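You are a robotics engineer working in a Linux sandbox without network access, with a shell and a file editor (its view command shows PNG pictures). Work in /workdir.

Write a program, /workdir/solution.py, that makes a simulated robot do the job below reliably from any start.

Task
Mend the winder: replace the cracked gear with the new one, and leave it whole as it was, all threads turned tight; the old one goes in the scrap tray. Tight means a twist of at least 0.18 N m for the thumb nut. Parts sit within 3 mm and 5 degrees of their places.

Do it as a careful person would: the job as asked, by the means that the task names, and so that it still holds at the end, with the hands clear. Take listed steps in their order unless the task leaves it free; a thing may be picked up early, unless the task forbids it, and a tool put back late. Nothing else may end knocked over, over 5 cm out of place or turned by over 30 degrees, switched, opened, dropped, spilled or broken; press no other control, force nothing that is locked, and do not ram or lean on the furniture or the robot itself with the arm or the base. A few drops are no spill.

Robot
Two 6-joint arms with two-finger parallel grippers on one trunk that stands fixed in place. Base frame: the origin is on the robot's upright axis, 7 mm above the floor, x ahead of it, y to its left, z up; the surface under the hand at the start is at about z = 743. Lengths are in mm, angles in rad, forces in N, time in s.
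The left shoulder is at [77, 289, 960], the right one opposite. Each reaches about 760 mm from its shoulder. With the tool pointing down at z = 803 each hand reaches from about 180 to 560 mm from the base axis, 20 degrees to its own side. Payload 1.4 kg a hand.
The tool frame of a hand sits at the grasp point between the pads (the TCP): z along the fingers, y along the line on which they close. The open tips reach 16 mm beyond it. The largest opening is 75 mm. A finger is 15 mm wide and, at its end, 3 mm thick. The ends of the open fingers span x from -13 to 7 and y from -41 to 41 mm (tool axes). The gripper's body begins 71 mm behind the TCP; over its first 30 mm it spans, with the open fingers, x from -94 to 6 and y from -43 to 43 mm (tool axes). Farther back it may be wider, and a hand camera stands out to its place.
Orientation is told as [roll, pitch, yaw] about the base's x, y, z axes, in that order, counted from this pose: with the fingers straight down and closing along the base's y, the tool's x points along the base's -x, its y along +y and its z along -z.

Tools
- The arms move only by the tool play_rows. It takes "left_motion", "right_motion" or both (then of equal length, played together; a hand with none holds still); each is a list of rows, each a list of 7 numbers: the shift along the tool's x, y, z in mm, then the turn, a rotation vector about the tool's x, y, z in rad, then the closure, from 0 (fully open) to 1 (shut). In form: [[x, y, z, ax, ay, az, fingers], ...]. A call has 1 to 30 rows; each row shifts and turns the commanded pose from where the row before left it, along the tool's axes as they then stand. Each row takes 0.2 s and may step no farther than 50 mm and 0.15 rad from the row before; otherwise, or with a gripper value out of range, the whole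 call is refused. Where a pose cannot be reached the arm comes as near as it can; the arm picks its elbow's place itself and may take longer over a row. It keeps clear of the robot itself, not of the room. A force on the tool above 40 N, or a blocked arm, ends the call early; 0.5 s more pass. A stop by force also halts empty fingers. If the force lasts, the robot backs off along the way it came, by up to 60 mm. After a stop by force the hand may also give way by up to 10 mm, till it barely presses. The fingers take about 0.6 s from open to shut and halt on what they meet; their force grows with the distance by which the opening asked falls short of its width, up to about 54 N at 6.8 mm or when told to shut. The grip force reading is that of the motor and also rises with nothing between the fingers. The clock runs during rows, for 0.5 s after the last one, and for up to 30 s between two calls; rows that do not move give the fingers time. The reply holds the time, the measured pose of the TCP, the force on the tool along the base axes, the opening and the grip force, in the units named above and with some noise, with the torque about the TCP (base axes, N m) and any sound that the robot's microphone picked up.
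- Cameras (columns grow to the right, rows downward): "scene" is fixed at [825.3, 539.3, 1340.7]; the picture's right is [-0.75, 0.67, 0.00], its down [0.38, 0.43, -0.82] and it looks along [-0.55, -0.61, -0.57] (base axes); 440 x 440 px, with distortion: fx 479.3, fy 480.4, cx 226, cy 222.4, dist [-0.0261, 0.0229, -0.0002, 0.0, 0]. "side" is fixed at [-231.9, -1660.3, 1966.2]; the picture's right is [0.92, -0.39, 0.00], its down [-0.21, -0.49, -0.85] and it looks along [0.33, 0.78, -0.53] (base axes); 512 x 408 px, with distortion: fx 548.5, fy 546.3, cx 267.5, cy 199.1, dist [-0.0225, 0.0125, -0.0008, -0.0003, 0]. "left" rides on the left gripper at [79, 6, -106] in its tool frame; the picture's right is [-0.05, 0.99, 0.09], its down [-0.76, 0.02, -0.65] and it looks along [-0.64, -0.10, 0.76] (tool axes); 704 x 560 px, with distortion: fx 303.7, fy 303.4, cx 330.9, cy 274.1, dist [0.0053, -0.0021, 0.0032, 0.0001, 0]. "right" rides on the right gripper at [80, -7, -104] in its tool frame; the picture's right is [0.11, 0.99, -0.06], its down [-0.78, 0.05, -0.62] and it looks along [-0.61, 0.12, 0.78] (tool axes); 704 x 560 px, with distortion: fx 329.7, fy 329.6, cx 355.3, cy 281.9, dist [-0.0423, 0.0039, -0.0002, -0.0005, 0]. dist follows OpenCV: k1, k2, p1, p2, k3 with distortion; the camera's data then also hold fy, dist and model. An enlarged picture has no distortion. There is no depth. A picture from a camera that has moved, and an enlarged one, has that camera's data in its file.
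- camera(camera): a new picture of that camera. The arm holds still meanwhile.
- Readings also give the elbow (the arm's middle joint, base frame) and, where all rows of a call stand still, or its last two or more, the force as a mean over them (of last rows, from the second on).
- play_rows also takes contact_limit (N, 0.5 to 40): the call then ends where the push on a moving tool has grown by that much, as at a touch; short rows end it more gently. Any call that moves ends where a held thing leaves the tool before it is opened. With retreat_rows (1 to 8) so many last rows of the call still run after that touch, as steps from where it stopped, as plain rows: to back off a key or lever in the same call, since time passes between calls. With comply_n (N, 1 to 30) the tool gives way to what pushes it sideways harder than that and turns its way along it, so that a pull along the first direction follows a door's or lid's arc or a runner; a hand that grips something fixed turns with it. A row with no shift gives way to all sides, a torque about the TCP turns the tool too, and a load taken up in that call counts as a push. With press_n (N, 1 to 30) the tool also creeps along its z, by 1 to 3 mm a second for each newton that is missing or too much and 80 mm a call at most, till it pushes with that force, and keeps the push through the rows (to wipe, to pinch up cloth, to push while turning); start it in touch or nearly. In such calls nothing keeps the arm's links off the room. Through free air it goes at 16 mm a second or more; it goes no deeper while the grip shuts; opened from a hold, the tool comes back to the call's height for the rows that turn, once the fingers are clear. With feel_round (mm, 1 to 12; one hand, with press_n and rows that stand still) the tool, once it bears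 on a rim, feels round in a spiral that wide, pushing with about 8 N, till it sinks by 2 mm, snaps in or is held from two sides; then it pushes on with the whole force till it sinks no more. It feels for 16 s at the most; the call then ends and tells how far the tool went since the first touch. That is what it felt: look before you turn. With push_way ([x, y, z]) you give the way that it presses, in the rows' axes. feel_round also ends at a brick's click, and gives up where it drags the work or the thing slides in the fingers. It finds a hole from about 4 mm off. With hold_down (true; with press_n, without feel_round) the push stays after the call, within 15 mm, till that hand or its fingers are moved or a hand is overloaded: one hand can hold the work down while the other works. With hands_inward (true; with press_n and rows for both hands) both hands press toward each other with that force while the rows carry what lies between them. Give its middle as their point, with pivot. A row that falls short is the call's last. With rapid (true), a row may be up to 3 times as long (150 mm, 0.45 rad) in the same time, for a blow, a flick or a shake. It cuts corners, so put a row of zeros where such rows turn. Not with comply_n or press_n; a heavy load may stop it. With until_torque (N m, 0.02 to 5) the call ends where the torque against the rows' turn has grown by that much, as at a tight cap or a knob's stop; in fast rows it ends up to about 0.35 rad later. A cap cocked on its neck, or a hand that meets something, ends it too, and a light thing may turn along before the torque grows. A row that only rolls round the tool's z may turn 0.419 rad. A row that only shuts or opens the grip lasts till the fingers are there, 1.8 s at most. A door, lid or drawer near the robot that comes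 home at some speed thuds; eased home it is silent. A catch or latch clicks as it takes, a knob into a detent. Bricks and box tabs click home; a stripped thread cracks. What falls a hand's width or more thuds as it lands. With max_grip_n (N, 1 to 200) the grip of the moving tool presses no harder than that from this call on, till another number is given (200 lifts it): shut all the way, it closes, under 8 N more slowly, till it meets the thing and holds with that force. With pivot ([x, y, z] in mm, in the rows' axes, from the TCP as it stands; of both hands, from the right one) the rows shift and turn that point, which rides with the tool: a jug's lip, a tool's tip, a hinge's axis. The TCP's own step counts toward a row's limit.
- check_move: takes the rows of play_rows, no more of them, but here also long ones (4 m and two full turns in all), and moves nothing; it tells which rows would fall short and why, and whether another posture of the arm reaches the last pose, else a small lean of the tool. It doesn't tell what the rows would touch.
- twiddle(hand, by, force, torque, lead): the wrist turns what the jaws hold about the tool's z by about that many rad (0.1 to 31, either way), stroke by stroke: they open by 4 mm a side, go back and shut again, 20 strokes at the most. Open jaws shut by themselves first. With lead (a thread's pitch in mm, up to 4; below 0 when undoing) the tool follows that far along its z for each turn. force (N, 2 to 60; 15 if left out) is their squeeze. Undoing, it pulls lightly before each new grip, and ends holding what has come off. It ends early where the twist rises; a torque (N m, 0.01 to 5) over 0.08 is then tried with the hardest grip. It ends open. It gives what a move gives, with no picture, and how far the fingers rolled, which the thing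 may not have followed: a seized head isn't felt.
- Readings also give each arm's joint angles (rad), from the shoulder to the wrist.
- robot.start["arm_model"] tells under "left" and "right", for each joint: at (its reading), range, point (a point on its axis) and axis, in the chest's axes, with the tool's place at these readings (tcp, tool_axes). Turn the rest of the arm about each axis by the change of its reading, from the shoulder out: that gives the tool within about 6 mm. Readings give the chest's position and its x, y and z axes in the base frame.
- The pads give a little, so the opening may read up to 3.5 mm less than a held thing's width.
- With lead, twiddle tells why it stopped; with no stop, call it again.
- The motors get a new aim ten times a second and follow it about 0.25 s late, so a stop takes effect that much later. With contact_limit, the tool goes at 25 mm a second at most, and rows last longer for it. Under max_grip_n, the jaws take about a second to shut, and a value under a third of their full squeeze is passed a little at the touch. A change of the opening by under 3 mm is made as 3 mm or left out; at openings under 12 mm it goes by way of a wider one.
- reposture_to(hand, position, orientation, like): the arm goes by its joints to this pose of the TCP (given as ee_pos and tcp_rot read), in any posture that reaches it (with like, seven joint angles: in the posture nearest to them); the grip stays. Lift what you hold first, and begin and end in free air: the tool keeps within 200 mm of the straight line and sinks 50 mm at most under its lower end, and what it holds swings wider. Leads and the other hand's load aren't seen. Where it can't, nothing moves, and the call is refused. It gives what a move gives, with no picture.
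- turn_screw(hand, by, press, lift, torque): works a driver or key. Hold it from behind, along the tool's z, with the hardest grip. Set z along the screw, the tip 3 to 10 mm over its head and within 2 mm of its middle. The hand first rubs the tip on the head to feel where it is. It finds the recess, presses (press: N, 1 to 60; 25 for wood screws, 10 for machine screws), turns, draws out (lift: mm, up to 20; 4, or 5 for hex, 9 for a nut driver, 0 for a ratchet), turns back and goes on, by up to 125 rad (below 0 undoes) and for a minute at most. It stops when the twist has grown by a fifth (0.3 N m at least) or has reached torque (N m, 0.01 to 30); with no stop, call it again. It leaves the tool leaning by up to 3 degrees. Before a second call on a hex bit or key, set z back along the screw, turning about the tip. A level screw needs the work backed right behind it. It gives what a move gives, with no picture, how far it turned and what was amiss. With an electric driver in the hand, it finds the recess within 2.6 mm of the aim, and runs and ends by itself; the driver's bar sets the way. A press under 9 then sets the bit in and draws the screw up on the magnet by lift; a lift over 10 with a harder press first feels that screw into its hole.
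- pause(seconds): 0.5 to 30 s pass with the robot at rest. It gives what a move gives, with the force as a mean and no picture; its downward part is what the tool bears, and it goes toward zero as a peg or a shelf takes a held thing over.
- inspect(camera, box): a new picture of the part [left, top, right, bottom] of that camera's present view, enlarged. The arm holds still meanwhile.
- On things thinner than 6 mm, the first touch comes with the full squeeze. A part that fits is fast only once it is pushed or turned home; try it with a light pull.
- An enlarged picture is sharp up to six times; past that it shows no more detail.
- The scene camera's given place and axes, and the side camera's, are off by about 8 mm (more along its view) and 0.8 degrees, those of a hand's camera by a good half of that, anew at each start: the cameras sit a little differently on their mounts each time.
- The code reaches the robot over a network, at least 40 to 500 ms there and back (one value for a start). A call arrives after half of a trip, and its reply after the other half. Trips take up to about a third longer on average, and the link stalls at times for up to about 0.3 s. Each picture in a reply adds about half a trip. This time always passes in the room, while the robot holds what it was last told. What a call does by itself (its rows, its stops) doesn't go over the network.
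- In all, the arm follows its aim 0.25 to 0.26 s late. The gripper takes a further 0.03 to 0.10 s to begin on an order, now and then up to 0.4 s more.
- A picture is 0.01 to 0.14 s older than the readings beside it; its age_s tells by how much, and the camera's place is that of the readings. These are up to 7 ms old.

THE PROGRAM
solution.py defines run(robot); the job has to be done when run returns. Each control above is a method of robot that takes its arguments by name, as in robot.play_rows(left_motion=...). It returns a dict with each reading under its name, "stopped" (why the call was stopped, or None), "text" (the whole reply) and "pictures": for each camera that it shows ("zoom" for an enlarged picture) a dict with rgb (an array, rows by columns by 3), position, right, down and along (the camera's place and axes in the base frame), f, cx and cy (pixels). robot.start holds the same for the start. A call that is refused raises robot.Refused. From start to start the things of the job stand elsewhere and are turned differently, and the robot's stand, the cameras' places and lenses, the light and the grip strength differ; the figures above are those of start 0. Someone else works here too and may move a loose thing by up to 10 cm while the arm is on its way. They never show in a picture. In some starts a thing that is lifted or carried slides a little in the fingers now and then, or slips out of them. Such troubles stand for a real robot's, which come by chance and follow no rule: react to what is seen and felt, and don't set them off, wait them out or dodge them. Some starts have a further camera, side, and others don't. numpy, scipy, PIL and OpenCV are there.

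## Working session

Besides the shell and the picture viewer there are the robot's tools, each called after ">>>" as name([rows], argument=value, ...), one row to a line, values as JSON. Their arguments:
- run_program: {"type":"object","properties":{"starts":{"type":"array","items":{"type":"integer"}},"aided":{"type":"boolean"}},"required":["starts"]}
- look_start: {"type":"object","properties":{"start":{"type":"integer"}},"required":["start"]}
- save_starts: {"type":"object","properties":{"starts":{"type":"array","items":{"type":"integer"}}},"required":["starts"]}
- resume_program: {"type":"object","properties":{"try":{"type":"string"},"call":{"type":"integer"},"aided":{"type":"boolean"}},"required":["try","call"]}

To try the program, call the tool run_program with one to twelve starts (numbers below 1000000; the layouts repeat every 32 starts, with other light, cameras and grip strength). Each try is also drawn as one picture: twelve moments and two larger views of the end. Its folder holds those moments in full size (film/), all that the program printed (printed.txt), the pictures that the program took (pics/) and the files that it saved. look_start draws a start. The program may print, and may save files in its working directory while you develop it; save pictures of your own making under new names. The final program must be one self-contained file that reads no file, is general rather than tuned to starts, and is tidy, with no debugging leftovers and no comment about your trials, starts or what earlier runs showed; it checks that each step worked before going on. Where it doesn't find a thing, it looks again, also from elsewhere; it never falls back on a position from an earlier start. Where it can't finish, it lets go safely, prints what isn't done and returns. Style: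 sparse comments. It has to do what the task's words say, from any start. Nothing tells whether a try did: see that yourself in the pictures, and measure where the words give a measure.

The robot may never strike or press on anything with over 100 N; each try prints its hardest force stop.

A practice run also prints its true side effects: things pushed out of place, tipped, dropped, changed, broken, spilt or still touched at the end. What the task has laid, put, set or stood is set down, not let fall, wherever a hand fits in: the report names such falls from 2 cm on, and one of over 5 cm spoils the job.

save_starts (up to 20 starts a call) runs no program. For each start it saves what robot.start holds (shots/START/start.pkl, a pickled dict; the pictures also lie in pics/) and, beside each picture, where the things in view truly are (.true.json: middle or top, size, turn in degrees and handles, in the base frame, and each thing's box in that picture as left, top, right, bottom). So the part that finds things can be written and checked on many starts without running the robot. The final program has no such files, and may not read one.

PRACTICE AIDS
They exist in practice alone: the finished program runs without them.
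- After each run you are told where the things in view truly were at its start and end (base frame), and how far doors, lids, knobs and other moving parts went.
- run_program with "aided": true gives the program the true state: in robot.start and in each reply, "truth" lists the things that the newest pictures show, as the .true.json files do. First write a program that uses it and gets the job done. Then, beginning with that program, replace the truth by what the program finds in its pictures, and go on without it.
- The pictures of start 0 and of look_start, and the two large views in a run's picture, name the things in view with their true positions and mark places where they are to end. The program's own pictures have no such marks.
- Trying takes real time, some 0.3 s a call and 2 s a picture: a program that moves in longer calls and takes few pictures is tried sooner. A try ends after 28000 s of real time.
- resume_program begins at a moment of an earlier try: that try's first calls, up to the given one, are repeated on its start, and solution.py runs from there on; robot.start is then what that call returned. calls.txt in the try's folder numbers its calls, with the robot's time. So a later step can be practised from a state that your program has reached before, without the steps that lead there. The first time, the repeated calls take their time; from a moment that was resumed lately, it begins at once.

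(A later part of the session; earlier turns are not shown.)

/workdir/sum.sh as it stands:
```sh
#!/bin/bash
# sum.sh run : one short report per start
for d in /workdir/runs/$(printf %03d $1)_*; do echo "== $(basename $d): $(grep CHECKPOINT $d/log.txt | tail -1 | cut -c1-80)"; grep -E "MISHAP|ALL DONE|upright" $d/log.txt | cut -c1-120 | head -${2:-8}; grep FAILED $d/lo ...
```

>>> run_program(starts=[28,60,54,55,56,57,58,59,61,62,63,212], aided=true)

```text
start 28: the program ran to its end; ended at 1855 s after 744 calls; force stops 0; side effects: none; picture: runs/039_start28/film.png
truly, at the start (base frame, mm): wool winder base middle [425.0, 144.0, 799.0], turned -34.0 degrees; large gear middle [403.0, 159.0, 790.0], turned -34.0 degrees; new gear middle [606.0, 2.0, 770.0], turned -73.0 degrees; gear bridge middle [425.0, 144.0, 791.0], turned -34.0 degrees; crank middle [403.0, 159.0, 816.0], turned -34.0 degrees; winding cone middle [471.0, 113.0, 840.0], turned -34.0 degrees; thumb nut middle [341.0, 201.0, 805.0], turned -34.0 degrees; cracked gear middle [472.0, 115.0, 790.0], turned -34.0 degrees; scrap tray top [231.0, 245.0, 758.0], turned -20.0 degrees; scrap tray middle [231.0, 245.0, 768.0], turned -20.0 degrees; bobbin middle [397.0, 472.0, 764.0], turned -31.0 degrees; empty bobbin middle [356.0, 497.0, 764.0], turned -31.0 degrees; fabric swatch middle [211.0, 504.0, 754.0], its own corners [[131.0, 455.0, 754.0], [209.0, 414.0, 754.0], [289.0, 552.0, 754.0], [210.0, 593.0, 754.0]], 100% lying open; empty bobbin middle [315.0, 522.0, 764.0], turned -31.0 degrees; bobbin tray middle [367.0, 515.0, 760.0], turned -31.0 degrees; leaflet middle [572.0, 284.0, 887.0], turned -31.0 degrees
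truly, at the end (base frame, mm): wool winder base middle [425.0, 145.0, 799.0], turned -35.0 degrees; large gear middle [403.0, 161.0, 790.0], turned -36.0 degrees; new gear middle [470.0, 113.0, 790.0], turned -36.0 degrees; gear bridge middle [425.0, 145.0, 791.0], turned -35.0 degrees; crank middle [403.0, 161.0, 816.0], turned -32.0 degrees; winding cone middle [470.0, 113.0, 840.0], turned -36.0 degrees; thumb nut middle [342.0, 204.0, 805.0], turned 75.0 degrees; cracked gear middle [247.0, 250.0, 774.0], turned -65.0 degrees; scrap tray top [231.0, 245.0, 758.0], turned -20.0 degrees; empty bobbin middle [356.0, 497.0, 764.0], turned -31.0 degrees; empty bobbin middle [315.0, 522.0, 764.0], turned -31.0 degrees; bobbin middle [397.0, 472.0, 764.0], turned -31.0 degrees; scrap tray middle [231.0, 245.0, 768.0], turned -20.0 degrees; fabric swatch middle [211.0, 504.0, 754.0], its own corners [[131.0, 455.0, 754.0], [209.0, 414.0, 754.0], [289.0, 552.0, 754.0], [210.0, 593.0, 754.0]], 100% lying open; bobbin tray middle [367.0, 515.0, 760.0], turned -31.0 degrees; bobbin middle [378.0, 533.0, 764.0], turned -31.0 degrees
truly, parts that move: stitch length dial turns from 0 (shut) to 200 (open) degrees: 100 at the start, 100 to 100 on the way, 100 at the end; needle position dial turns from 0 (shut) to 48 (open) degrees: 24 at the start, 24 to 24 on the way, 24 at the end; stitch width dial turns from 0 (shut) to 88 (open) degrees: 0 at the start, 0 to 0 on the way, 0 at the end; thread tension dial turns from 0 (shut) to 110 (open) degrees: 41.1 at the start, 41.1 to 41.1 on the way, 41.1 at the end; bobbin cover slides from 0 (shut) to 32 (open) mm: 0 at the start, 0 to 0 on the way, 0 at the end

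start 60: the program ran to its end; ended at 1577 s after 699 calls; force stops 0; side effects: none; picture: runs/039_start60/film.png
truly, at the start (base frame, mm): wool winder base middle [425.0, 144.0, 797.0], turned -34.0 degrees; large gear middle [403.0, 159.0, 788.0], turned -34.0 degrees; new gear middle [606.0, 2.0, 768.0], turned -73.0 degrees; gear bridge middle [425.0, 144.0, 789.0], turned -34.0 degrees; crank middle [403.0, 159.0, 814.0], turned -34.0 degrees; winding cone middle [471.0, 113.0, 838.0], turned -34.0 degrees; thumb nut middle [341.0, 201.0, 803.0], turned -34.0 degrees; cracked gear middle [472.0, 115.0, 788.0], turned -34.0 degrees; scrap tray top [231.0, 245.0, 756.0], turned -20.0 degrees; scrap tray middle [231.0, 245.0, 766.0], turned -20.0 degrees; thread take-up lever middle [534.0, 442.0, 1024.0], slid to 0.0 (shut 0.0, open 34.0); leaflet middle [572.0, 284.0, 885.0], turned -31.0 degrees; thread tension dial middle [582.0, 432.0, 1022.0], turned to 41.1 degrees (shut 0.0, open 110.0); bobbin middle [397.0, 472.0, 762.0], turned -31.0 degrees; empty bobbin middle [356.0, 497.0, 762.0], turned -31.0 degrees; empty bobbin middle [315.0, 522.0, 762.0], turned -31.0 degrees
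truly, at the end (base frame, mm): wool winder base middle [425.0, 144.0, 797.0], turned -35.0 degrees; large gear middle [403.0, 160.0, 788.0], turned -40.0 degrees; new gear middle [471.0, 113.0, 788.0], turned -14.0 degrees; gear bridge middle [425.0, 144.0, 789.0], turned -35.0 degrees; crank middle [403.0, 160.0, 814.0], turned -36.0 degrees; winding cone middle [471.0, 113.0, 838.0], turned -11.0 degrees; thumb nut middle [341.0, 203.0, 803.0], turned -101.0 degrees; cracked gear middle [252.0, 251.0, 772.0], turned -66.0 degrees; scrap tray top [231.0, 245.0, 756.0], turned -20.0 degrees; scrap tray middle [231.0, 245.0, 766.0], turned -20.0 degrees; empty bobbin middle [315.0, 522.0, 762.0], turned -31.0 degrees; fabric swatch middle [211.0, 504.0, 752.0], its own corners [[131.0, 455.0, 752.0], [209.0, 414.0, 752.0], [289.0, 552.0, 752.0], [210.0, 593.0, 752.0]], 100% lying open; bobbin tray middle [367.0, 515.0, 758.0], turned -31.0 degrees; bobbin middle [337.0, 558.0, 762.0], turned -31.0 degrees; thread tension dial middle [582.0, 432.0, 1022.0], turned to 41.1 degrees (shut 0.0, open 110.0); leaflet middle [572.0, 284.0, 885.0], turned -31.0 degrees
truly, parts that move: thread take-up lever slides from 0 (shut) to 34 (open) mm: 0 at the start, 0 to 0 on the way, 0 at the end; thread tension dial turns from 0 (shut) to 110 (open) degrees: 41.1 at the start, 41.1 to 41.1 on the way, 41.1 at the end; reverse lever slides from 0 (shut) to 20 (open) mm: -0 at the start, -0 to -0 on the way, -0 at the end; stitch selector dial turns from 0 (shut) to 180 (open) degrees: 60 at the start, 60 to 60 on the way, 60 at the end; stitch length dial turns from 0 (shut) to 200 (open) degrees: 100 at the start, 100 to 100 on the way, 100 at the end; needle position dial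 turns from 0 (shut) to 48 (open) degrees: 24 at the start, 24 to 24 on the way, 24 at the end

start 54: the program ran to its end; ended at 1553 s after 705 calls; force stops 0; side effects: none; picture: runs/039_start54/film.png
truly, at the start (base frame, mm): wool winder base middle [485.0, -77.0, 793.0], turned -55.0 degrees; large gear middle [469.0, -55.0, 784.0], turned -55.0 degrees; new gear middle [651.0, -258.0, 764.0], turned -43.0 degrees; gear bridge middle [485.0, -77.0, 784.0], turned -55.0 degrees; crank middle [469.0, -56.0, 809.0], turned -55.0 degrees; winding cone middle [516.0, -122.0, 833.0], turned -55.0 degrees; thumb nut middle [425.0, 6.0, 798.0], turned -55.0 degrees; cracked gear middle [519.0, -120.0, 784.0], turned -55.0 degrees; scrap tray top [323.0, 138.0, 751.0], turned -42.0 degrees; scrap tray middle [323.0, 138.0, 761.0], turned -42.0 degrees; fabric swatch middle [438.0, 342.0, 748.0], its own corners [[345.0, 329.0, 748.0], [400.0, 260.0, 748.0], [528.0, 355.0, 748.0], [472.0, 424.0, 748.0]], 100% lying open; empty bobbin middle [568.0, 278.0, 757.0], turned -55.0 degrees; leaflet middle [683.0, -3.0, 880.0], turned -55.0 degrees; empty bobbin middle [541.0, 317.0, 757.0], turned -55.0 degrees; bobbin middle [596.0, 239.0, 757.0], turned -55.0 degrees
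truly, at the end (base frame, mm): wool winder base middle [484.0, -77.0, 793.0], turned -55.0 degrees; large gear middle [469.0, -55.0, 784.0], turned -53.0 degrees; new gear middle [517.0, -121.0, 784.0], turned -56.0 degrees; gear bridge middle [484.0, -77.0, 784.0], turned -55.0 degrees; crank middle [469.0, -55.0, 809.0], turned -56.0 degrees; winding cone middle [517.0, -121.0, 833.0], turned -55.0 degrees; thumb nut middle [425.0, 6.0, 798.0], turned 68.0 degrees; cracked gear middle [324.0, 138.0, 768.0], turned 2.0 degrees; scrap tray top [323.0, 138.0, 751.0], turned -42.0 degrees; fabric swatch middle [363.0, 447.0, 749.0], its own corners [[269.0, 449.0, 748.0], [313.0, 373.0, 749.0], [454.0, 447.0, 748.0], [410.0, 522.0, 748.0]], 100% lying open; fabric swatch middle [438.0, 342.0, 748.0], its own corners [[345.0, 329.0, 748.0], [400.0, 260.0, 748.0], [528.0, 355.0, 748.0], [472.0, 424.0, 748.0]], 100% lying open; tailor chalk middle [482.0, 489.0, 751.0], turned 68.0 degrees; scrap tray middle [323.0, 138.0, 761.0], turned -42.0 degrees; thimble middle [519.0, 425.0, 758.0], turned -108.0 degrees; tailor chalk middle [372.0, 628.0, 751.0], turned -69.0 degrees; empty bobbin middle [541.0, 317.0, 757.0], turned -55.0 degrees
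truly, parts that move: thread take-up lever slides from 0 (shut) to 34 (open) mm: 0 at the start, 0 to 0 on the way, 0 at the end; bobbin cover slides from 0 (shut) to 32 (open) mm: 0 at the start, 0 to 0 on the way, 0 at the end; reverse lever slides from 0 (shut) to 20 (open) mm: -0 at the start, -0 to -0 on the way, -0 at the end; stitch selector dial turns from 0 (shut) to 180 (open) degrees: 60 at the start, 60 to 60 on the way, 60 at the end; thread tension dial turns from 0 (shut) to 110 (open) degrees: 41.1 at the start, 41.1 to 41.1 on the way, 41.1 at the end

start 55: the program ran to its end; ended at 1243 s after 447 calls; force stops 0; side effects: winder pinion on the floor; picture: runs/039_start55/film.png
truly, at the start (base frame, mm): wool winder base middle [402.0, -47.0, 805.0], turned -49.0 degrees; large gear middle [385.0, -26.0, 796.0], turned -49.0 degrees; new gear middle [536.0, -154.0, 776.0], turned -54.0 degrees; gear bridge middle [402.0, -47.0, 797.0], turned -49.0 degrees; crank middle [384.0, -26.0, 822.0], turned -49.0 degrees; winding cone middle [439.0, -88.0, 846.0], turned -49.0 degrees; thumb nut middle [335.0, 30.0, 811.0], turned -49.0 degrees; cracked gear middle [441.0, -86.0, 796.0], turned -49.0 degrees; scrap tray top [274.0, 170.0, 764.0], turned -58.0 degrees; scrap tray middle [274.0, 170.0, 774.0], turned -58.0 degrees; leaflet middle [593.0, 121.0, 892.0], turned -48.0 degrees; bobbin middle [478.0, 351.0, 770.0], turned -48.0 degrees; thread tension dial middle [644.0, 261.0, 1030.0], turned to 41.1 degrees (shut 0.0, open 110.0); empty bobbin middle [445.0, 386.0, 770.0], turned -48.0 degrees; fabric swatch middle [308.0, 433.0, 760.0], its own corners [[217.0, 410.0, 760.0], [281.0, 348.0, 760.0], [396.0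, 458.0, 760.0], [332.0, 519.0, 760.0]], 100% lying open; empty bobbin middle [413.0, 422.0, 770.0], turned -48.0 degrees
truly, at the end (base frame, mm): wool winder base middle [403.0, -47.0, 805.0], turned -49.0 degrees; large gear middle [385.0, -26.0, 796.0], turned -49.0 degrees; new gear middle [170.0, -244.0, 24.0], turned 36.0 degrees; gear bridge middle [550.0, -263.0, 764.0], turned -41.0 degrees; crank middle [388.0, 119.0, 780.0], turned -86.0 degrees; winding cone middle [642.0, -183.0, 804.0], turned -64.0 degrees; thumb nut middle [284.0, 62.0, 770.0], turned -104.0 degrees; cracked gear middle [277.0, 171.0, 780.0], turned -13.0 degrees; scrap tray top [274.0, 170.0, 764.0], turned -58.0 degrees; scrap tray middle [274.0, 170.0, 774.0], turned -58.0 degrees; fabric swatch middle [308.0, 433.0, 760.0], its own corners [[217.0, 410.0, 760.0], [281.0, 348.0, 760.0], [396.0, 458.0, 760.0], [332.0, 519.0, 760.0]], 100% lying open; bobbin tray middle [461.0, 400.0, 766.0], turned -48.0 degrees; leaflet middle [593.0, 121.0, 892.0], turned -48.0 degrees; bobbin middle [476.0, 414.0, 770.0], turned -48.0 degrees; bobbin middle [444.0, 450.0, 770.0], turned -48.0 degrees; fabric swatch middle [221.0, 529.0, 761.0], its own corners [[127.0, 519.0, 761.0], [181.0, 449.0, 762.0], [311.0, 540.0, 761.0], [259.0, 609.0, 760.0]], 100% lying open
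truly, parts that move: thread tension dial turns from 0 (shut) to 110 (open) degrees: 41.1 at the start, 41.1 to 41.1 on the way, 41.1 at the end; stitch length dial turns from 0 (shut) to 200 (open) degrees: 100 at the start, 100 to 100 on the way, 100 at the end; needle position dial turns from 0 (shut) to 48 (open) degrees: 24 at the start, 24 to 24 on the way, 24 at the end; stitch width dial turns from 0 (shut) to 88 (open) degrees: 0 at the start, 0 to 0 on the way, 0 at the end

start 56: the program ran to its end; ended at 1449 s after 619 calls; force stops 0; side effects: none; picture: runs/039_start56/film.png
truly, at the start (base frame, mm): wool winder base middle [396.0, -40.0, 796.0], turned -57.0 degrees; large gear middle [381.0, -18.0, 787.0], turned -57.0 degrees; new gear middle [545.0, -231.0, 767.0], turned -69.0 degrees; gear bridge middle [396.0, -40.0, 788.0], turned -57.0 degrees; crank middle [381.0, -18.0, 813.0], turned -57.0 degrees; winding cone middle [426.0, -86.0, 837.0], turned -57.0 degrees; thumb nut middle [340.0, 45.0, 802.0], turned -57.0 degrees; cracked gear middle [429.0, -84.0, 787.0], turned -57.0 degrees; scrap tray top [295.0, 243.0, 755.0], turned -66.0 degrees; scrap tray middle [295.0, 243.0, 765.0], turned -66.0 degrees; thread take-up lever middle [651.0, 226.0, 1023.0], slid to 0.0 (shut 0.0, open 34.0); leaflet middle [621.0, 66.0, 883.0], turned -56.0 degrees; fabric swatch middle [383.0, 415.0, 751.0], its own corners [[290.0, 405.0, 751.0], [344.0, 335.0, 751.0], [474.0, 427.0, 751.0], [419.0, 497.0, 751.0]], 100% lying open; empty bobbin middle [512.0, 349.0, 761.0], turned -56.0 degrees; empty bobbin middle [485.0, 389.0, 761.0], turned -56.0 degrees; thread tension dial middle [691.0, 197.0, 1021.0], turned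 to 41.1 degrees (shut 0.0, open 110.0)
truly, at the end (base frame, mm): wool winder base middle [396.0, -40.0, 796.0], turned -57.0 degrees; large gear middle [381.0, -17.0, 787.0], turned -57.0 degrees; new gear middle [426.0, -85.0, 787.0], turned -57.0 degrees; gear bridge middle [395.0, -39.0, 788.0], turned -57.0 degrees; crank middle [381.0, -17.0, 813.0], turned -55.0 degrees; winding cone middle [426.0, -85.0, 837.0], turned -57.0 degrees; thumb nut middle [340.0, 46.0, 802.0], turned 61.0 degrees; cracked gear middle [299.0, 245.0, 771.0], turned -66.0 degrees; scrap tray top [295.0, 243.0, 755.0], turned -66.0 degrees; fabric swatch middle [383.0, 415.0, 751.0], its own corners [[290.0, 405.0, 751.0], [344.0, 335.0, 751.0], [474.0, 427.0, 751.0], [419.0, 497.0, 751.0]], 100% lying open; scrap tray middle [295.0, 243.0, 765.0], turned -66.0 degrees; fabric swatch middle [310.0, 522.0, 752.0], its own corners [[216.0, 526.0, 752.0], [259.0, 449.0, 753.0], [401.0, 520.0, 752.0], [359.0, 597.0, 751.0]], 100% lying open; empty bobbin middle [485.0, 389.0, 761.0], turned -56.0 degrees; thimble middle [436.0, 527.0, 761.0], turned -36.0 degrees; empty bobbin middle [512.0, 349.0, 761.0], turned -56.0 degrees; bobbin middle [520.0, 413.0, 761.0], turned -56.0 degrees
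truly, parts that move: thread take-up lever slides from 0 (shut) to 34 (open) mm: 0 at the start, 0 to 0 on the way, 0 at the end; thread tension dial turns from 0 (shut) to 110 (open) degrees: 41.1 at the start, 41.1 to 41.1 on the way, 41.1 at the end; needle position dial turns from 0 (shut) to 48 (open) degrees: 24 at the start, 24 to 24 on the way, 24 at the end; stitch length dial turns from 0 (shut) to 200 (open) degrees: 100 at the start, 100 to 100 on the way, 100 at the end

start 57: the program ran to its end; ended at 1661 s after 739 calls; force stops 0; side effects: none; picture: runs/039_start57/film.png
truly, at the start (base frame, mm): wool winder base middle [511.0, -138.0, 795.0], turned -61.0 degrees; large gear middle [498.0, -115.0, 786.0], turned -61.0 degrees; new gear middle [677.0, -308.0, 766.0], turned -34.0 degrees; gear bridge middle [511.0, -138.0, 787.0], turned -61.0 degrees; crank middle [497.0, -115.0, 812.0], turned -61.0 degrees; winding cone middle [538.0, -186.0, 836.0], turned -61.0 degrees; thumb nut middle [461.0, -49.0, 801.0], turned -61.0 degrees; cracked gear middle [541.0, -184.0, 786.0], turned -61.0 degrees; scrap tray top [383.0, 78.0, 754.0], turned -32.0 degrees; scrap tray middle [383.0, 78.0, 764.0], turned -32.0 degrees; fabric swatch middle [462.0, 299.0, 750.0], its own corners [[369.0, 285.0, 750.0], [425.0, 217.0, 750.0], [552.0, 314.0, 750.0], [495.0, 382.0, 750.0]], 100% lying open; empty bobbin middle [593.0, 237.0, 760.0], turned -54.0 degrees; empty bobbin middle [565.0, 276.0, 760.0], turned -54.0 degrees
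truly, at the end (base frame, mm): wool winder base middle [510.0, -137.0, 795.0], turned -60.0 degrees; large gear middle [497.0, -113.0, 786.0], turned -61.0 degrees; new gear middle [538.0, -185.0, 786.0], turned -61.0 degrees; gear bridge middle [510.0, -137.0, 787.0], turned -60.0 degrees; crank middle [496.0, -114.0, 812.0], turned -57.0 degrees; winding cone middle [538.0, -185.0, 836.0], turned -61.0 degrees; thumb nut middle [460.0, -49.0, 801.0], turned 101.0 degrees; cracked gear middle [386.0, 77.0, 770.0], turned -31.0 degrees; scrap tray top [383.0, 78.0, 754.0], turned -32.0 degrees; fabric swatch middle [385.0, 403.0, 751.0], its own corners [[291.0, 404.0, 751.0], [337.0, 328.0, 752.0], [476.0, 405.0, 751.0], [431.0, 479.0, 751.0]], 100% lying open; fabric swatch middle [462.0, 299.0, 750.0], its own corners [[369.0, 285.0, 750.0], [425.0, 217.0, 750.0], [552.0, 314.0, 750.0], [495.0, 382.0, 750.0]], 100% lying open; ruler middle [357.0, 592.0, 751.0], turned 47.0 degrees; thimble middle [527.0, 383.0, 760.0], turned -74.0 degrees; tailor chalk middle [513.0, 521.0, 753.0], turned 24.0 degrees; tailor chalk middle [475.0, 590.0, 753.0], turned -33.0 degrees; empty bobbin middle [565.0, 276.0, 760.0], turned -54.0 degrees
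truly, parts that move: stitch selector dial turns from 0 (shut) to 180 (open) degrees: 60 at the start, 60 to 60 on the way, 60 at the end; reverse lever slides from 0 (shut) to 20 (open) mm: -0 at the start, -0 to -0 on the way, -0 at the end; stitch length dial turns from 0 (shut) to 200 (open) degrees: 100 at the start, 100 to 100 on the way, 100 at the end; bobbin cover slides from 0 (shut) to 32 (open) mm: 0 at the start, 0 to 0 on the way, 0 at the end

start 58: the program ran to its end; ended at 1593 s after 682 calls; force stops 0; side effects: none; picture: runs/039_start58/film.png
truly, at the start (base frame, mm): wool winder base middle [446.0, -108.0, 805.0], turned -35.0 degrees; large gear middle [424.0, -92.0, 796.0], turned -35.0 degrees; new gear middle [625.0, -210.0, 776.0], turned -35.0 degrees; gear bridge middle [446.0, -108.0, 796.0], turned -35.0 degrees; crank middle [424.0, -92.0, 821.0], turned -35.0 degrees; winding cone middle [491.0, -139.0, 845.0], turned -35.0 degrees; thumb nut middle [362.0, -49.0, 810.0], turned -35.0 degrees; cracked gear middle [493.0, -136.0, 796.0], turned -35.0 degrees; scrap tray top [298.0, 163.0, 763.0], turned -46.0 degrees; scrap tray middle [298.0, 163.0, 773.0], turned -46.0 degrees; leaflet middle [612.0, 44.0, 892.0], turned -53.0 degrees; thread take-up lever middle [635.0, 205.0, 1031.0], slid to 0.0 (shut 0.0, open 34.0); bobbin middle [519.0, 284.0, 769.0], turned -53.0 degrees; thread tension dial middle [676.0, 178.0, 1029.0], turned to 41.1 degrees (shut 0.0, open 110.0); empty bobbin middle [491.0, 323.0, 769.0], turned -53.0 degrees; fabric swatch middle [359.0, 383.0, 760.0], its own corners [[266.0, 369.0, 760.0], [323.0, 301.0, 760.0], [449.0, 399.0, 760.0], [391.0, 466.0, 760.0]],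 100% lying open
truly, at the end (base frame, mm): wool winder base middle [446.0, -107.0, 805.0], turned -35.0 degrees; large gear middle [424.0, -92.0, 796.0], turned -27.0 degrees; new gear middle [491.0, -139.0, 796.0], turned -62.0 degrees; gear bridge middle [446.0, -107.0, 796.0], turned -35.0 degrees; crank middle [424.0, -92.0, 822.0], turned -31.0 degrees; winding cone middle [491.0, -139.0, 845.0], turned -66.0 degrees; thumb nut middle [363.0, -49.0, 810.0], turned 107.0 degrees; cracked gear middle [300.0, 163.0, 780.0], turned 0.0 degrees; scrap tray top [298.0, 163.0, 763.0], turned -46.0 degrees; fabric swatch middle [359.0, 383.0, 760.0], its own corners [[266.0, 369.0, 760.0], [323.0, 301.0, 760.0], [449.0, 399.0, 760.0], [391.0, 466.0, 760.0]], 100% lying open; fabric swatch middle [281.0, 487.0, 761.0], its own corners [[187.0, 487.0, 760.0], [233.0, 411.0, 762.0], [372.0, 489.0, 760.0], [327.0, 563.0, 760.0]], 100% lying open; empty bobbin middle [462.0, 361.0, 769.0], turned -53.0 degrees; bobbin middle [495.0, 387.0, 769.0], turned -53.0 degrees; empty bobbin middle [491.0, 323.0, 769.0], turned -53.0 degrees; scrap tray middle [298.0, 163.0, 773.0], turned -46.0 degrees; bobbin tray middle [508.0, 335.0, 765.0], turned -53.0 degrees
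truly, parts that move: thread take-up lever slides from 0 (shut) to 34 (open) mm: 0 at the start, 0 to 0 on the way, 0 at the end; thread tension dial turns from 0 (shut) to 110 (open) degrees: 41.1 at the start, 41.1 to 41.1 on the way, 41.1 at the end

start 59: the program ran to its end; ended at 1447 s after 643 calls; force stops 0; side effects: none; picture: runs/039_start59/film.png
truly, at the start (base frame, mm): wool winder base middle [455.0, -22.0, 794.0], turned -95.0 degrees; large gear middle [457.0, 5.0, 785.0], turned -95.0 degrees; new gear middle [543.0, -242.0, 765.0], turned -83.0 degrees; gear bridge middle [455.0, -22.0, 785.0], turned -95.0 degrees; crank middle [457.0, 5.0, 810.0], turned -95.0 degrees; winding cone middle [450.0, -77.0, 834.0], turned -95.0 degrees; thumb nut middle [464.0, 79.0, 799.0], turned -95.0 degrees; cracked gear middle [453.0, -77.0, 785.0], turned -95.0 degrees; scrap tray top [524.0, 225.0, 752.0], turned -135.0 degrees; scrap tray middle [524.0, 225.0, 762.0], turned -135.0 degrees; leaflet middle [701.0, -56.0, 881.0], turned -90.0 degrees; felt pen middle [609.0, -361.0, 754.0], turned -34.0 degrees
truly, at the end (base frame, mm): wool winder base middle [454.0, -22.0, 794.0], turned -95.0 degrees; large gear middle [457.0, 5.0, 785.0], turned -93.0 degrees; new gear middle [449.0, -77.0, 785.0], turned -105.0 degrees; gear bridge middle [454.0, -22.0, 785.0], turned -95.0 degrees; crank middle [456.0, 5.0, 810.0], turned -97.0 degrees; winding cone middle [449.0, -77.0, 834.0], turned -101.0 degrees; thumb nut middle [463.0, 80.0, 799.0], turned 28.0 degrees; cracked gear middle [524.0, 226.0, 769.0], turned -45.0 degrees; scrap tray top [525.0, 225.0, 752.0], turned -135.0 degrees; scrap tray middle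 [525.0, 225.0, 762.0], turned -135.0 degrees; pen cap middle [575.0, -411.0, 755.0], turned -34.0 degrees; felt pen middle [609.0, -361.0, 754.0], turned -34.0 degrees
truly, parts that move: thread take-up lever slides from 0 (shut) to 34 (open) mm: 0 at the start, 0 to 0 on the way, 0 at the end; stitch length dial turns from 0 (shut) to 200 (open) degrees: 100 at the start, 100 to 100 on the way, 100 at the end; power switch slides from 0 (shut) to 9 (open) mm: -0 at the start, -0 to -0 on the way, -0 at the end; sewing pedal turns from 0 (shut) to 12 (open) degrees: -0 at the start, -0 to -0 on the way, -0 at the end; needle position dial turns from 0 (shut) to 48 (open) degrees: 24 at the start, 24 to 24 on the way, 24 at the end; thread tension dial turns from 0 (shut) to 110 (open) degrees: 41.1 at the start, 41.1 to 41.1 on the way, 41.1 at the end

start 61: the program ran to its end; ended at 1646 s after 652 calls; force stops 0; side effects: none; picture: runs/039_start61/film.png
truly, at the start (base frame, mm): wool winder base middle [484.0, -79.0, 794.0], turned -73.0 degrees; large gear middle [476.0, -53.0, 785.0], turned -73.0 degrees; new gear middle [551.0, -230.0, 765.0], turned -71.0 degrees; gear bridge middle [484.0, -79.0, 786.0], turned -73.0 degrees; crank middle [476.0, -53.0, 811.0], turned -73.0 degrees; winding cone middle [500.0, -131.0, 835.0], turned -73.0 degrees; thumb nut middle [454.0, 19.0, 800.0], turned -73.0 degrees; cracked gear middle [504.0, -130.0, 785.0], turned -73.0 degrees; scrap tray top [487.0, 244.0, 753.0], turned -79.0 degrees; scrap tray middle [487.0, 244.0, 763.0], turned -79.0 degrees
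truly, at the end (base frame, mm): wool winder base middle [485.0, -78.0, 794.0], turned -73.0 degrees; large gear middle [477.0, -52.0, 785.0], turned -71.0 degrees; new gear middle [501.0, -130.0, 785.0], turned -74.0 degrees; gear bridge middle [484.0, -78.0, 786.0], turned -73.0 degrees; crank middle [477.0, -52.0, 811.0], turned -75.0 degrees; winding cone middle [501.0, -130.0, 835.0], turned -73.0 degrees; thumb nut middle [455.0, 19.0, 800.0], turned 38.0 degrees; cracked gear middle [487.0, 247.0, 769.0], turned -34.0 degrees; scrap tray top [487.0, 244.0, 753.0], turned -79.0 degrees; scrap tray middle [487.0, 244.0, 763.0], turned -79.0 degrees; fabric swatch middle [617.0, 401.0, 749.0], its own corners [[526.0, 426.0, 749.0], [551.0, 341.0, 749.0], [706.0, 379.0, 749.0], [680.0, 464.0, 749.0]], 100% lying open; fabric swatch middle [588.0, 527.0, 750.0], its own corners [[502.0, 565.0, 750.0], [514.0, 478.0, 751.0], [672.0, 492.0, 750.0], [661.0, 579.0, 749.0]], 100% lying open
truly, parts that move: thread take-up lever slides from 0 (shut) to 34 (open) mm: 0 at the start, 0 to 0 on the way, 0 at the end; reverse lever slides from 0 (shut) to 20 (open) mm: -0 at the start, -0 to -0 on the way, -0 at the end; thread tension dial turns from 0 (shut) to 110 (open) degrees: 41.1 at the start, 41.1 to 41.1 on the way, 41.1 at the end; needle position dial turns from 0 (shut) to 48 (open) degrees: 24 at the start, 24 to 24 on the way, 24 at the end; stitch selector dial turns from 0 (shut) to 180 (open) degrees: 60 at the start, 60 to 60 on the way, 60 at the end; stitch length dial turns from 0 (shut) to 200 (open) degrees: 100 at the start, 100 to 100 on the way, 100 at the end; stitch width dial turns from 0 (shut) to 88 (open) degrees: 0 at the start, 0 to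 0 on the way, 0 at the end; sewing pedal turns from 0 (shut) to 12 (open) degrees: -0 at the start, -0 to -0 on the way, -0 at the end

start 62: the program ran to its end; ended at 1562 s after 638 calls; force stops 0; side effects: none; picture: runs/039_start62/film.png
truly, at the start (base frame, mm): wool winder base middle [383.0, -125.0, 787.0], turned -60.0 degrees; large gear middle [370.0, -101.0, 778.0], turned -60.0 degrees; new gear middle [493.0, -337.0, 758.0], turned -66.0 degrees; gear bridge middle [383.0, -125.0, 778.0], turned -60.0 degrees; crank middle [370.0, -102.0, 803.0], turned -60.0 degrees; winding cone middle [410.0, -173.0, 827.0], turned -60.0 degrees; thumb nut middle [333.0, -36.0, 792.0], turned -60.0 degrees; cracked gear middle [413.0, -171.0, 778.0], turned -60.0 degrees; scrap tray top [286.0, 138.0, 745.0], turned -75.0 degrees; scrap tray middle [286.0, 138.0, 755.0], turned -75.0 degrees; leaflet middle [577.0, -18.0, 874.0], turned -59.0 degrees; thread take-up lever middle [616.0, 139.0, 1013.0], slid to 0.0 (shut 0.0, open 34.0); thread tension dial middle [654.0, 109.0, 1011.0], turned to 41.1 degrees (shut 0.0, open 110.0); bobbin middle [509.0, 230.0, 751.0], turned -59.0 degrees; empty bobbin middle [484.0, 271.0, 751.0], turned -59.0 degrees; bobbin cover middle [620.0, 130.0, 813.0], slid to 0.0 (shut 0.0, open 32.0)
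truly, at the end (base frame, mm): wool winder base middle [383.0, -124.0, 787.0], turned -61.0 degrees; large gear middle [370.0, -100.0, 778.0], turned -63.0 degrees; new gear middle [410.0, -172.0, 778.0], turned -58.0 degrees; gear bridge middle [384.0, -125.0, 778.0], turned -61.0 degrees; crank middle [370.0, -100.0, 803.0], turned -60.0 degrees; winding cone middle [410.0, -172.0, 827.0], turned -61.0 degrees; thumb nut middle [333.0, -35.0, 792.0], turned 38.0 degrees; cracked gear middle [288.0, 138.0, 762.0], turned -30.0 degrees; scrap tray top [286.0, 138.0, 745.0], turned -75.0 degrees; fabric swatch middle [292.0, 455.0, 743.0], its own corners [[198.0, 464.0, 742.0], [237.0, 384.0, 743.0], [383.0, 448.0, 742.0], [345.0, 526.0, 742.0]], 100% lying open; fabric swatch middle [359.0, 344.0, 742.0], its own corners [[265.0, 339.0, 742.0], [315.0, 266.0, 742.0], [450.0, 351.0, 742.0], [400.0, 423.0, 742.0]], 100% lying open; empty bobbin middle [459.0, 312.0, 751.0], turned -59.0 degrees; bobbin middle [495.0, 334.0, 751.0], turned -59.0 degrees; empty bobbin middle [484.0, 271.0, 751.0], turned -59.0 degrees; scrap tray middle [286.0, 138.0, 755.0], turned -75.0 degrees; thimble middle [522.0, 416.0, 752.0], turned -45.0 degrees
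truly, parts that move: thread take-up lever slides from 0 (shut) to 34 (open) mm: 0 at the start, 0 to 0 on the way, 0 at the end; thread tension dial turns from 0 (shut) to 110 (open) degrees: 41.1 at the start, 41.1 to 41.1 on the way, 41.1 at the end; bobbin cover slides from 0 (shut) to 32 (open) mm: 0 at the start, 0 to 0 on the way, 0 at the end; sewing pedal turns from 0 (shut) to 12 (open) degrees: -0 at the start, -0 to -0 on the way, -0 at the end; stitch selector dial turns from 0 (shut) to 180 (open) degrees: 60 at the start, 60 to 60 on the way, 60 at the end

start 63: the program ran to its end; ended at 1704 s after 667 calls; force stops 0; side effects: none; picture: runs/039_start63/film.png
truly, at the start (base frame, mm): wool winder base middle [458.0, -27.0, 787.0], turned -107.0 degrees; large gear middle [466.0, -1.0, 778.0], turned -107.0 degrees; new gear middle [434.0, -274.0, 758.0], turned -113.0 degrees; gear bridge middle [458.0, -27.0, 778.0], turned -107.0 degrees; crank middle [465.0, -1.0, 803.0], turned -107.0 degrees; winding cone middle [442.0, -79.0, 827.0], turned -107.0 degrees; thumb nut middle [487.0, 71.0, 792.0], turned -107.0 degrees; cracked gear middle [445.0, -80.0, 778.0], turned -107.0 degrees; scrap tray top [585.0, 265.0, 745.0], turned -96.0 degrees; scrap tray middle [585.0, 265.0, 755.0], turned -96.0 degrees
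truly, at the end (base frame, mm): wool winder base middle [458.0, -27.0, 787.0], turned -107.0 degrees; large gear middle [466.0, 0.0, 778.0], turned -107.0 degrees; new gear middle [442.0, -79.0, 778.0], turned -107.0 degrees; gear bridge middle [458.0, -26.0, 778.0], turned -107.0 degrees; crank middle [466.0, 0.0, 803.0], turned -104.0 degrees; winding cone middle [442.0, -78.0, 827.0], turned -107.0 degrees; thumb nut middle [487.0, 71.0, 792.0], turned 46.0 degrees; cracked gear middle [585.0, 265.0, 762.0], turned -50.0 degrees; scrap tray top [585.0, 265.0, 745.0], turned -96.0 degrees; pen cap middle [482.0, -434.0, 749.0], turned -71.0 degrees; felt pen middle [539.0, -414.0, 747.0], turned -71.0 degrees; scrap tray middle [585.0, 265.0, 755.0], turned -96.0 degrees
truly, parts that move: sewing pedal turns from 0 (shut) to 12 (open) degrees: -0 at the start, -0 to -0 on the way, -0 at the end; stitch selector dial turns from 0 (shut) to 180 (open) degrees: 60 at the start, 60 to 60 on the way, 60 at the end; stitch length dial turns from 0 (shut) to 200 (open) degrees: 100 at the start, 100 to 100 on the way, 100 at the end; reverse lever slides from 0 (shut) to 20 (open) mm: -0 at the start, -0 to -0 on the way, -0 at the end; bobbin cover slides from 0 (shut) to 32 (open) mm: 0 at the start, 0 to 0 on the way, 0 at the end; accessory drawer slides from 0 (shut) to 95 (open) mm: 0 at the start, 0 to 0 on the way, 0 at the end; needle position dial turns from 0 (shut) to 48 (open) degrees: 24 at the start, 24 to 24 on the way, 24 at the end; thread tension dial turns from 0 (shut) to 110 (open) degrees: 41.1 at the start, 41.1 to 41.1 on the way, 41.1 at the end

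start 212: the program ran to its end; ended at 1608 s after 658 calls; force stops 0; side effects: none; picture: runs/039_start212/film.png
truly, at the start (base frame, mm): wool winder base middle [429.0, 122.0, 786.0], turned -35.0 degrees; large gear middle [406.0, 138.0, 777.0], turned -35.0 degrees; new gear middle [653.0, 41.0, 757.0], turned -48.0 degrees; gear bridge middle [429.0, 122.0, 777.0], turned -35.0 degrees; crank middle [406.0, 138.0, 802.0], turned -35.0 degrees; winding cone middle [473.0, 91.0, 826.0], turned -35.0 degrees; thumb nut middle [345.0, 181.0, 791.0], turned -35.0 degrees; cracked gear middle [475.0, 93.0, 777.0], turned -35.0 degrees; scrap tray top [214.0, 316.0, 744.0], turned -33.0 degrees; scrap tray middle [214.0, 316.0, 754.0], turned -33.0 degrees; leaflet middle [609.0, 300.0, 873.0], turned -34.0 degrees; thread tension dial middle [625.0, 447.0, 1010.0], turned to 41.1 degrees (shut 0.0, open 110.0); bobbin middle [441.0, 494.0, 750.0], turned -34.0 degrees; empty bobbin middle [402.0, 521.0, 750.0], turned -34.0 degrees; fabric swatch middle [257.0, 533.0, 741.0], its own corners [[174.0, 488.0, 741.0], [251.0, 443.0, 741.0], [336.0, 578.0, 741.0], [259.0, 622.0, 741.0]], 100% lying open; empty bobbin middle [362.0, 547.0, 750.0], turned -34.0 degrees
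truly, at the end (base frame, mm): wool winder base middle [429.0, 124.0, 786.0], turned -36.0 degrees; large gear middle [407.0, 140.0, 777.0], turned -38.0 degrees; new gear middle [473.0, 92.0, 777.0], turned -33.0 degrees; gear bridge middle [428.0, 124.0, 777.0], turned -36.0 degrees; crank middle [407.0, 140.0, 802.0], turned -34.0 degrees; winding cone middle [473.0, 92.0, 826.0], turned -36.0 degrees; thumb nut middle [346.0, 183.0, 791.0], turned 116.0 degrees; cracked gear middle [233.0, 320.0, 761.0], turned 57.0 degrees; scrap tray top [214.0, 316.0, 744.0], turned -33.0 degrees; scrap tray middle [214.0, 316.0, 754.0], turned -33.0 degrees; fabric swatch middle [257.0, 533.0, 741.0], its own corners [[174.0, 488.0, 741.0], [251.0, 443.0, 741.0], [336.0, 578.0, 741.0], [259.0, 622.0, 741.0]], 100% lying open; empty bobbin middle [362.0, 547.0, 750.0], turned -34.0 degrees; empty bobbin middle [402.0, 521.0, 750.0], turned -34.0 degrees; bobbin tray middle [413.0, 538.0, 746.0], turned -34.0 degrees; bobbin middle [384.0, 582.0, 750.0], turned -34.0 degrees; bobbin middle [425.0, 556.0, 750.0], turned -34.0 degrees
truly, parts that move: thread tension dial turns from 0 (shut) to 110 (open) degrees: 41.1 at the start, 41.1 to 41.1 on the way, 41.1 at the end; thread take-up lever slides from 0 (shut) to 34 (open) mm: 0 at the start, 0 to 0 on the way, 0 at the end; needle position dial turns from 0 (shut) to 48 (open) degrees: 24 at the start, 24 to 24 on the way, 24 at the end; stitch length dial turns from 0 (shut) to 200 (open) degrees: 100 at the start, 100 to 100 on the way, 100 at the end; stitch width dial turns from 0 (shut) to 88 (open) degrees: 0 at the start, 0 to 0 on the way, 0 at the end
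```

```bash
cd /workdir && ./sum.sh 39 | head -100 && wc -l src/*.py
```

```text
== 039_start212: [658] CHECKPOINT take the hands clear 1857 1607.7
[571] MISHAP-DEV knock False -0.819670958030223 -0.819670958030223
[658] ALL DONE
== 039_start28: [744] CHECKPOINT take the hands clear 2041 1855.3
[612] MISHAP-DEV knock False -0.6740026311513264 -0.6740026311513264
[744] ALL DONE
== 039_start54: [705] CHECKPOINT take the hands clear 1800 1553.1
[614] MISHAP-DEV knock False 0.9567547331156836 0.9567547331156836
[705] ALL DONE
== 039_start55: [289] CHECKPOINT put the cracked gear in the scrap tray 851 785.7
[310] MISHAP the new gear slipped from the fingers
olution.py", line 1471, in find raise Trouble(f"the {thing.name} can't be found") <run_path>.Trouble: the new gear can't be found
== 039_start56: [619] CHECKPOINT take the hands clear 1751 1449.0
[536] MISHAP-DEV knock False -0.3338738403180826 -0.3338738403180826
[619] ALL DONE
== 039_start57: [739] CHECKPOINT take the hands clear 1934 1661.2
[62] MISHAP the new gear isn't seen
[574] MISHAP the crank isn't quite where it was
[635] MISHAP-DEV knock False -1.4833227497769044 -1.4833227497769044
[739] ALL DONE
== 039_start58: [682] CHECKPOINT take the hands clear 1814 1593.2
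[389] MISHAP the thumb nut isn't seen
[637] MISHAP-DEV knock True 0.55 0.55
[682] ALL DONE
== 039_start59: [643] CHECKPOINT take the hands clear 1639 1447.0
[595] MISHAP-DEV knock True 0.55 0.4125
[643] ALL DONE
== 039_start60: [699] CHECKPOINT take the hands clear 1835 1576.5
[622] MISHAP-DEV knock True -0.55 -0.55
[699] ALL DONE
== 039_start61: [652] CHECKPOINT take the hands clear 1823 1645.9
[566] MISHAP-DEV knock False 1.1266133619476202 1.1266133619476202
[652] ALL DONE
== 039_start62: [638] CHECKPOINT take the hands clear 1831 1561.6
[550] MISHAP-DEV knock False -0.38235915233258555 -0.38235915233258555
[638] ALL DONE
== 039_start63: [667] CHECKPOINT take the hands clear 1910 1704.1
[559] MISHAP-DEV knock False -1.020757043924247 -1.020757043924247
[667] ALL DONE
    82 src/dev.py
    81 src/geo.py
   222 src/hand.py
   508 src/job.py
    60 src/kin.py
    77 src/mesh.py
   266 src/plan.py
   299 src/search.py
    82 src/shapes.py
   197 src/sight.py
    84 src/things.py
   197 src/view.py
  2155 total
```

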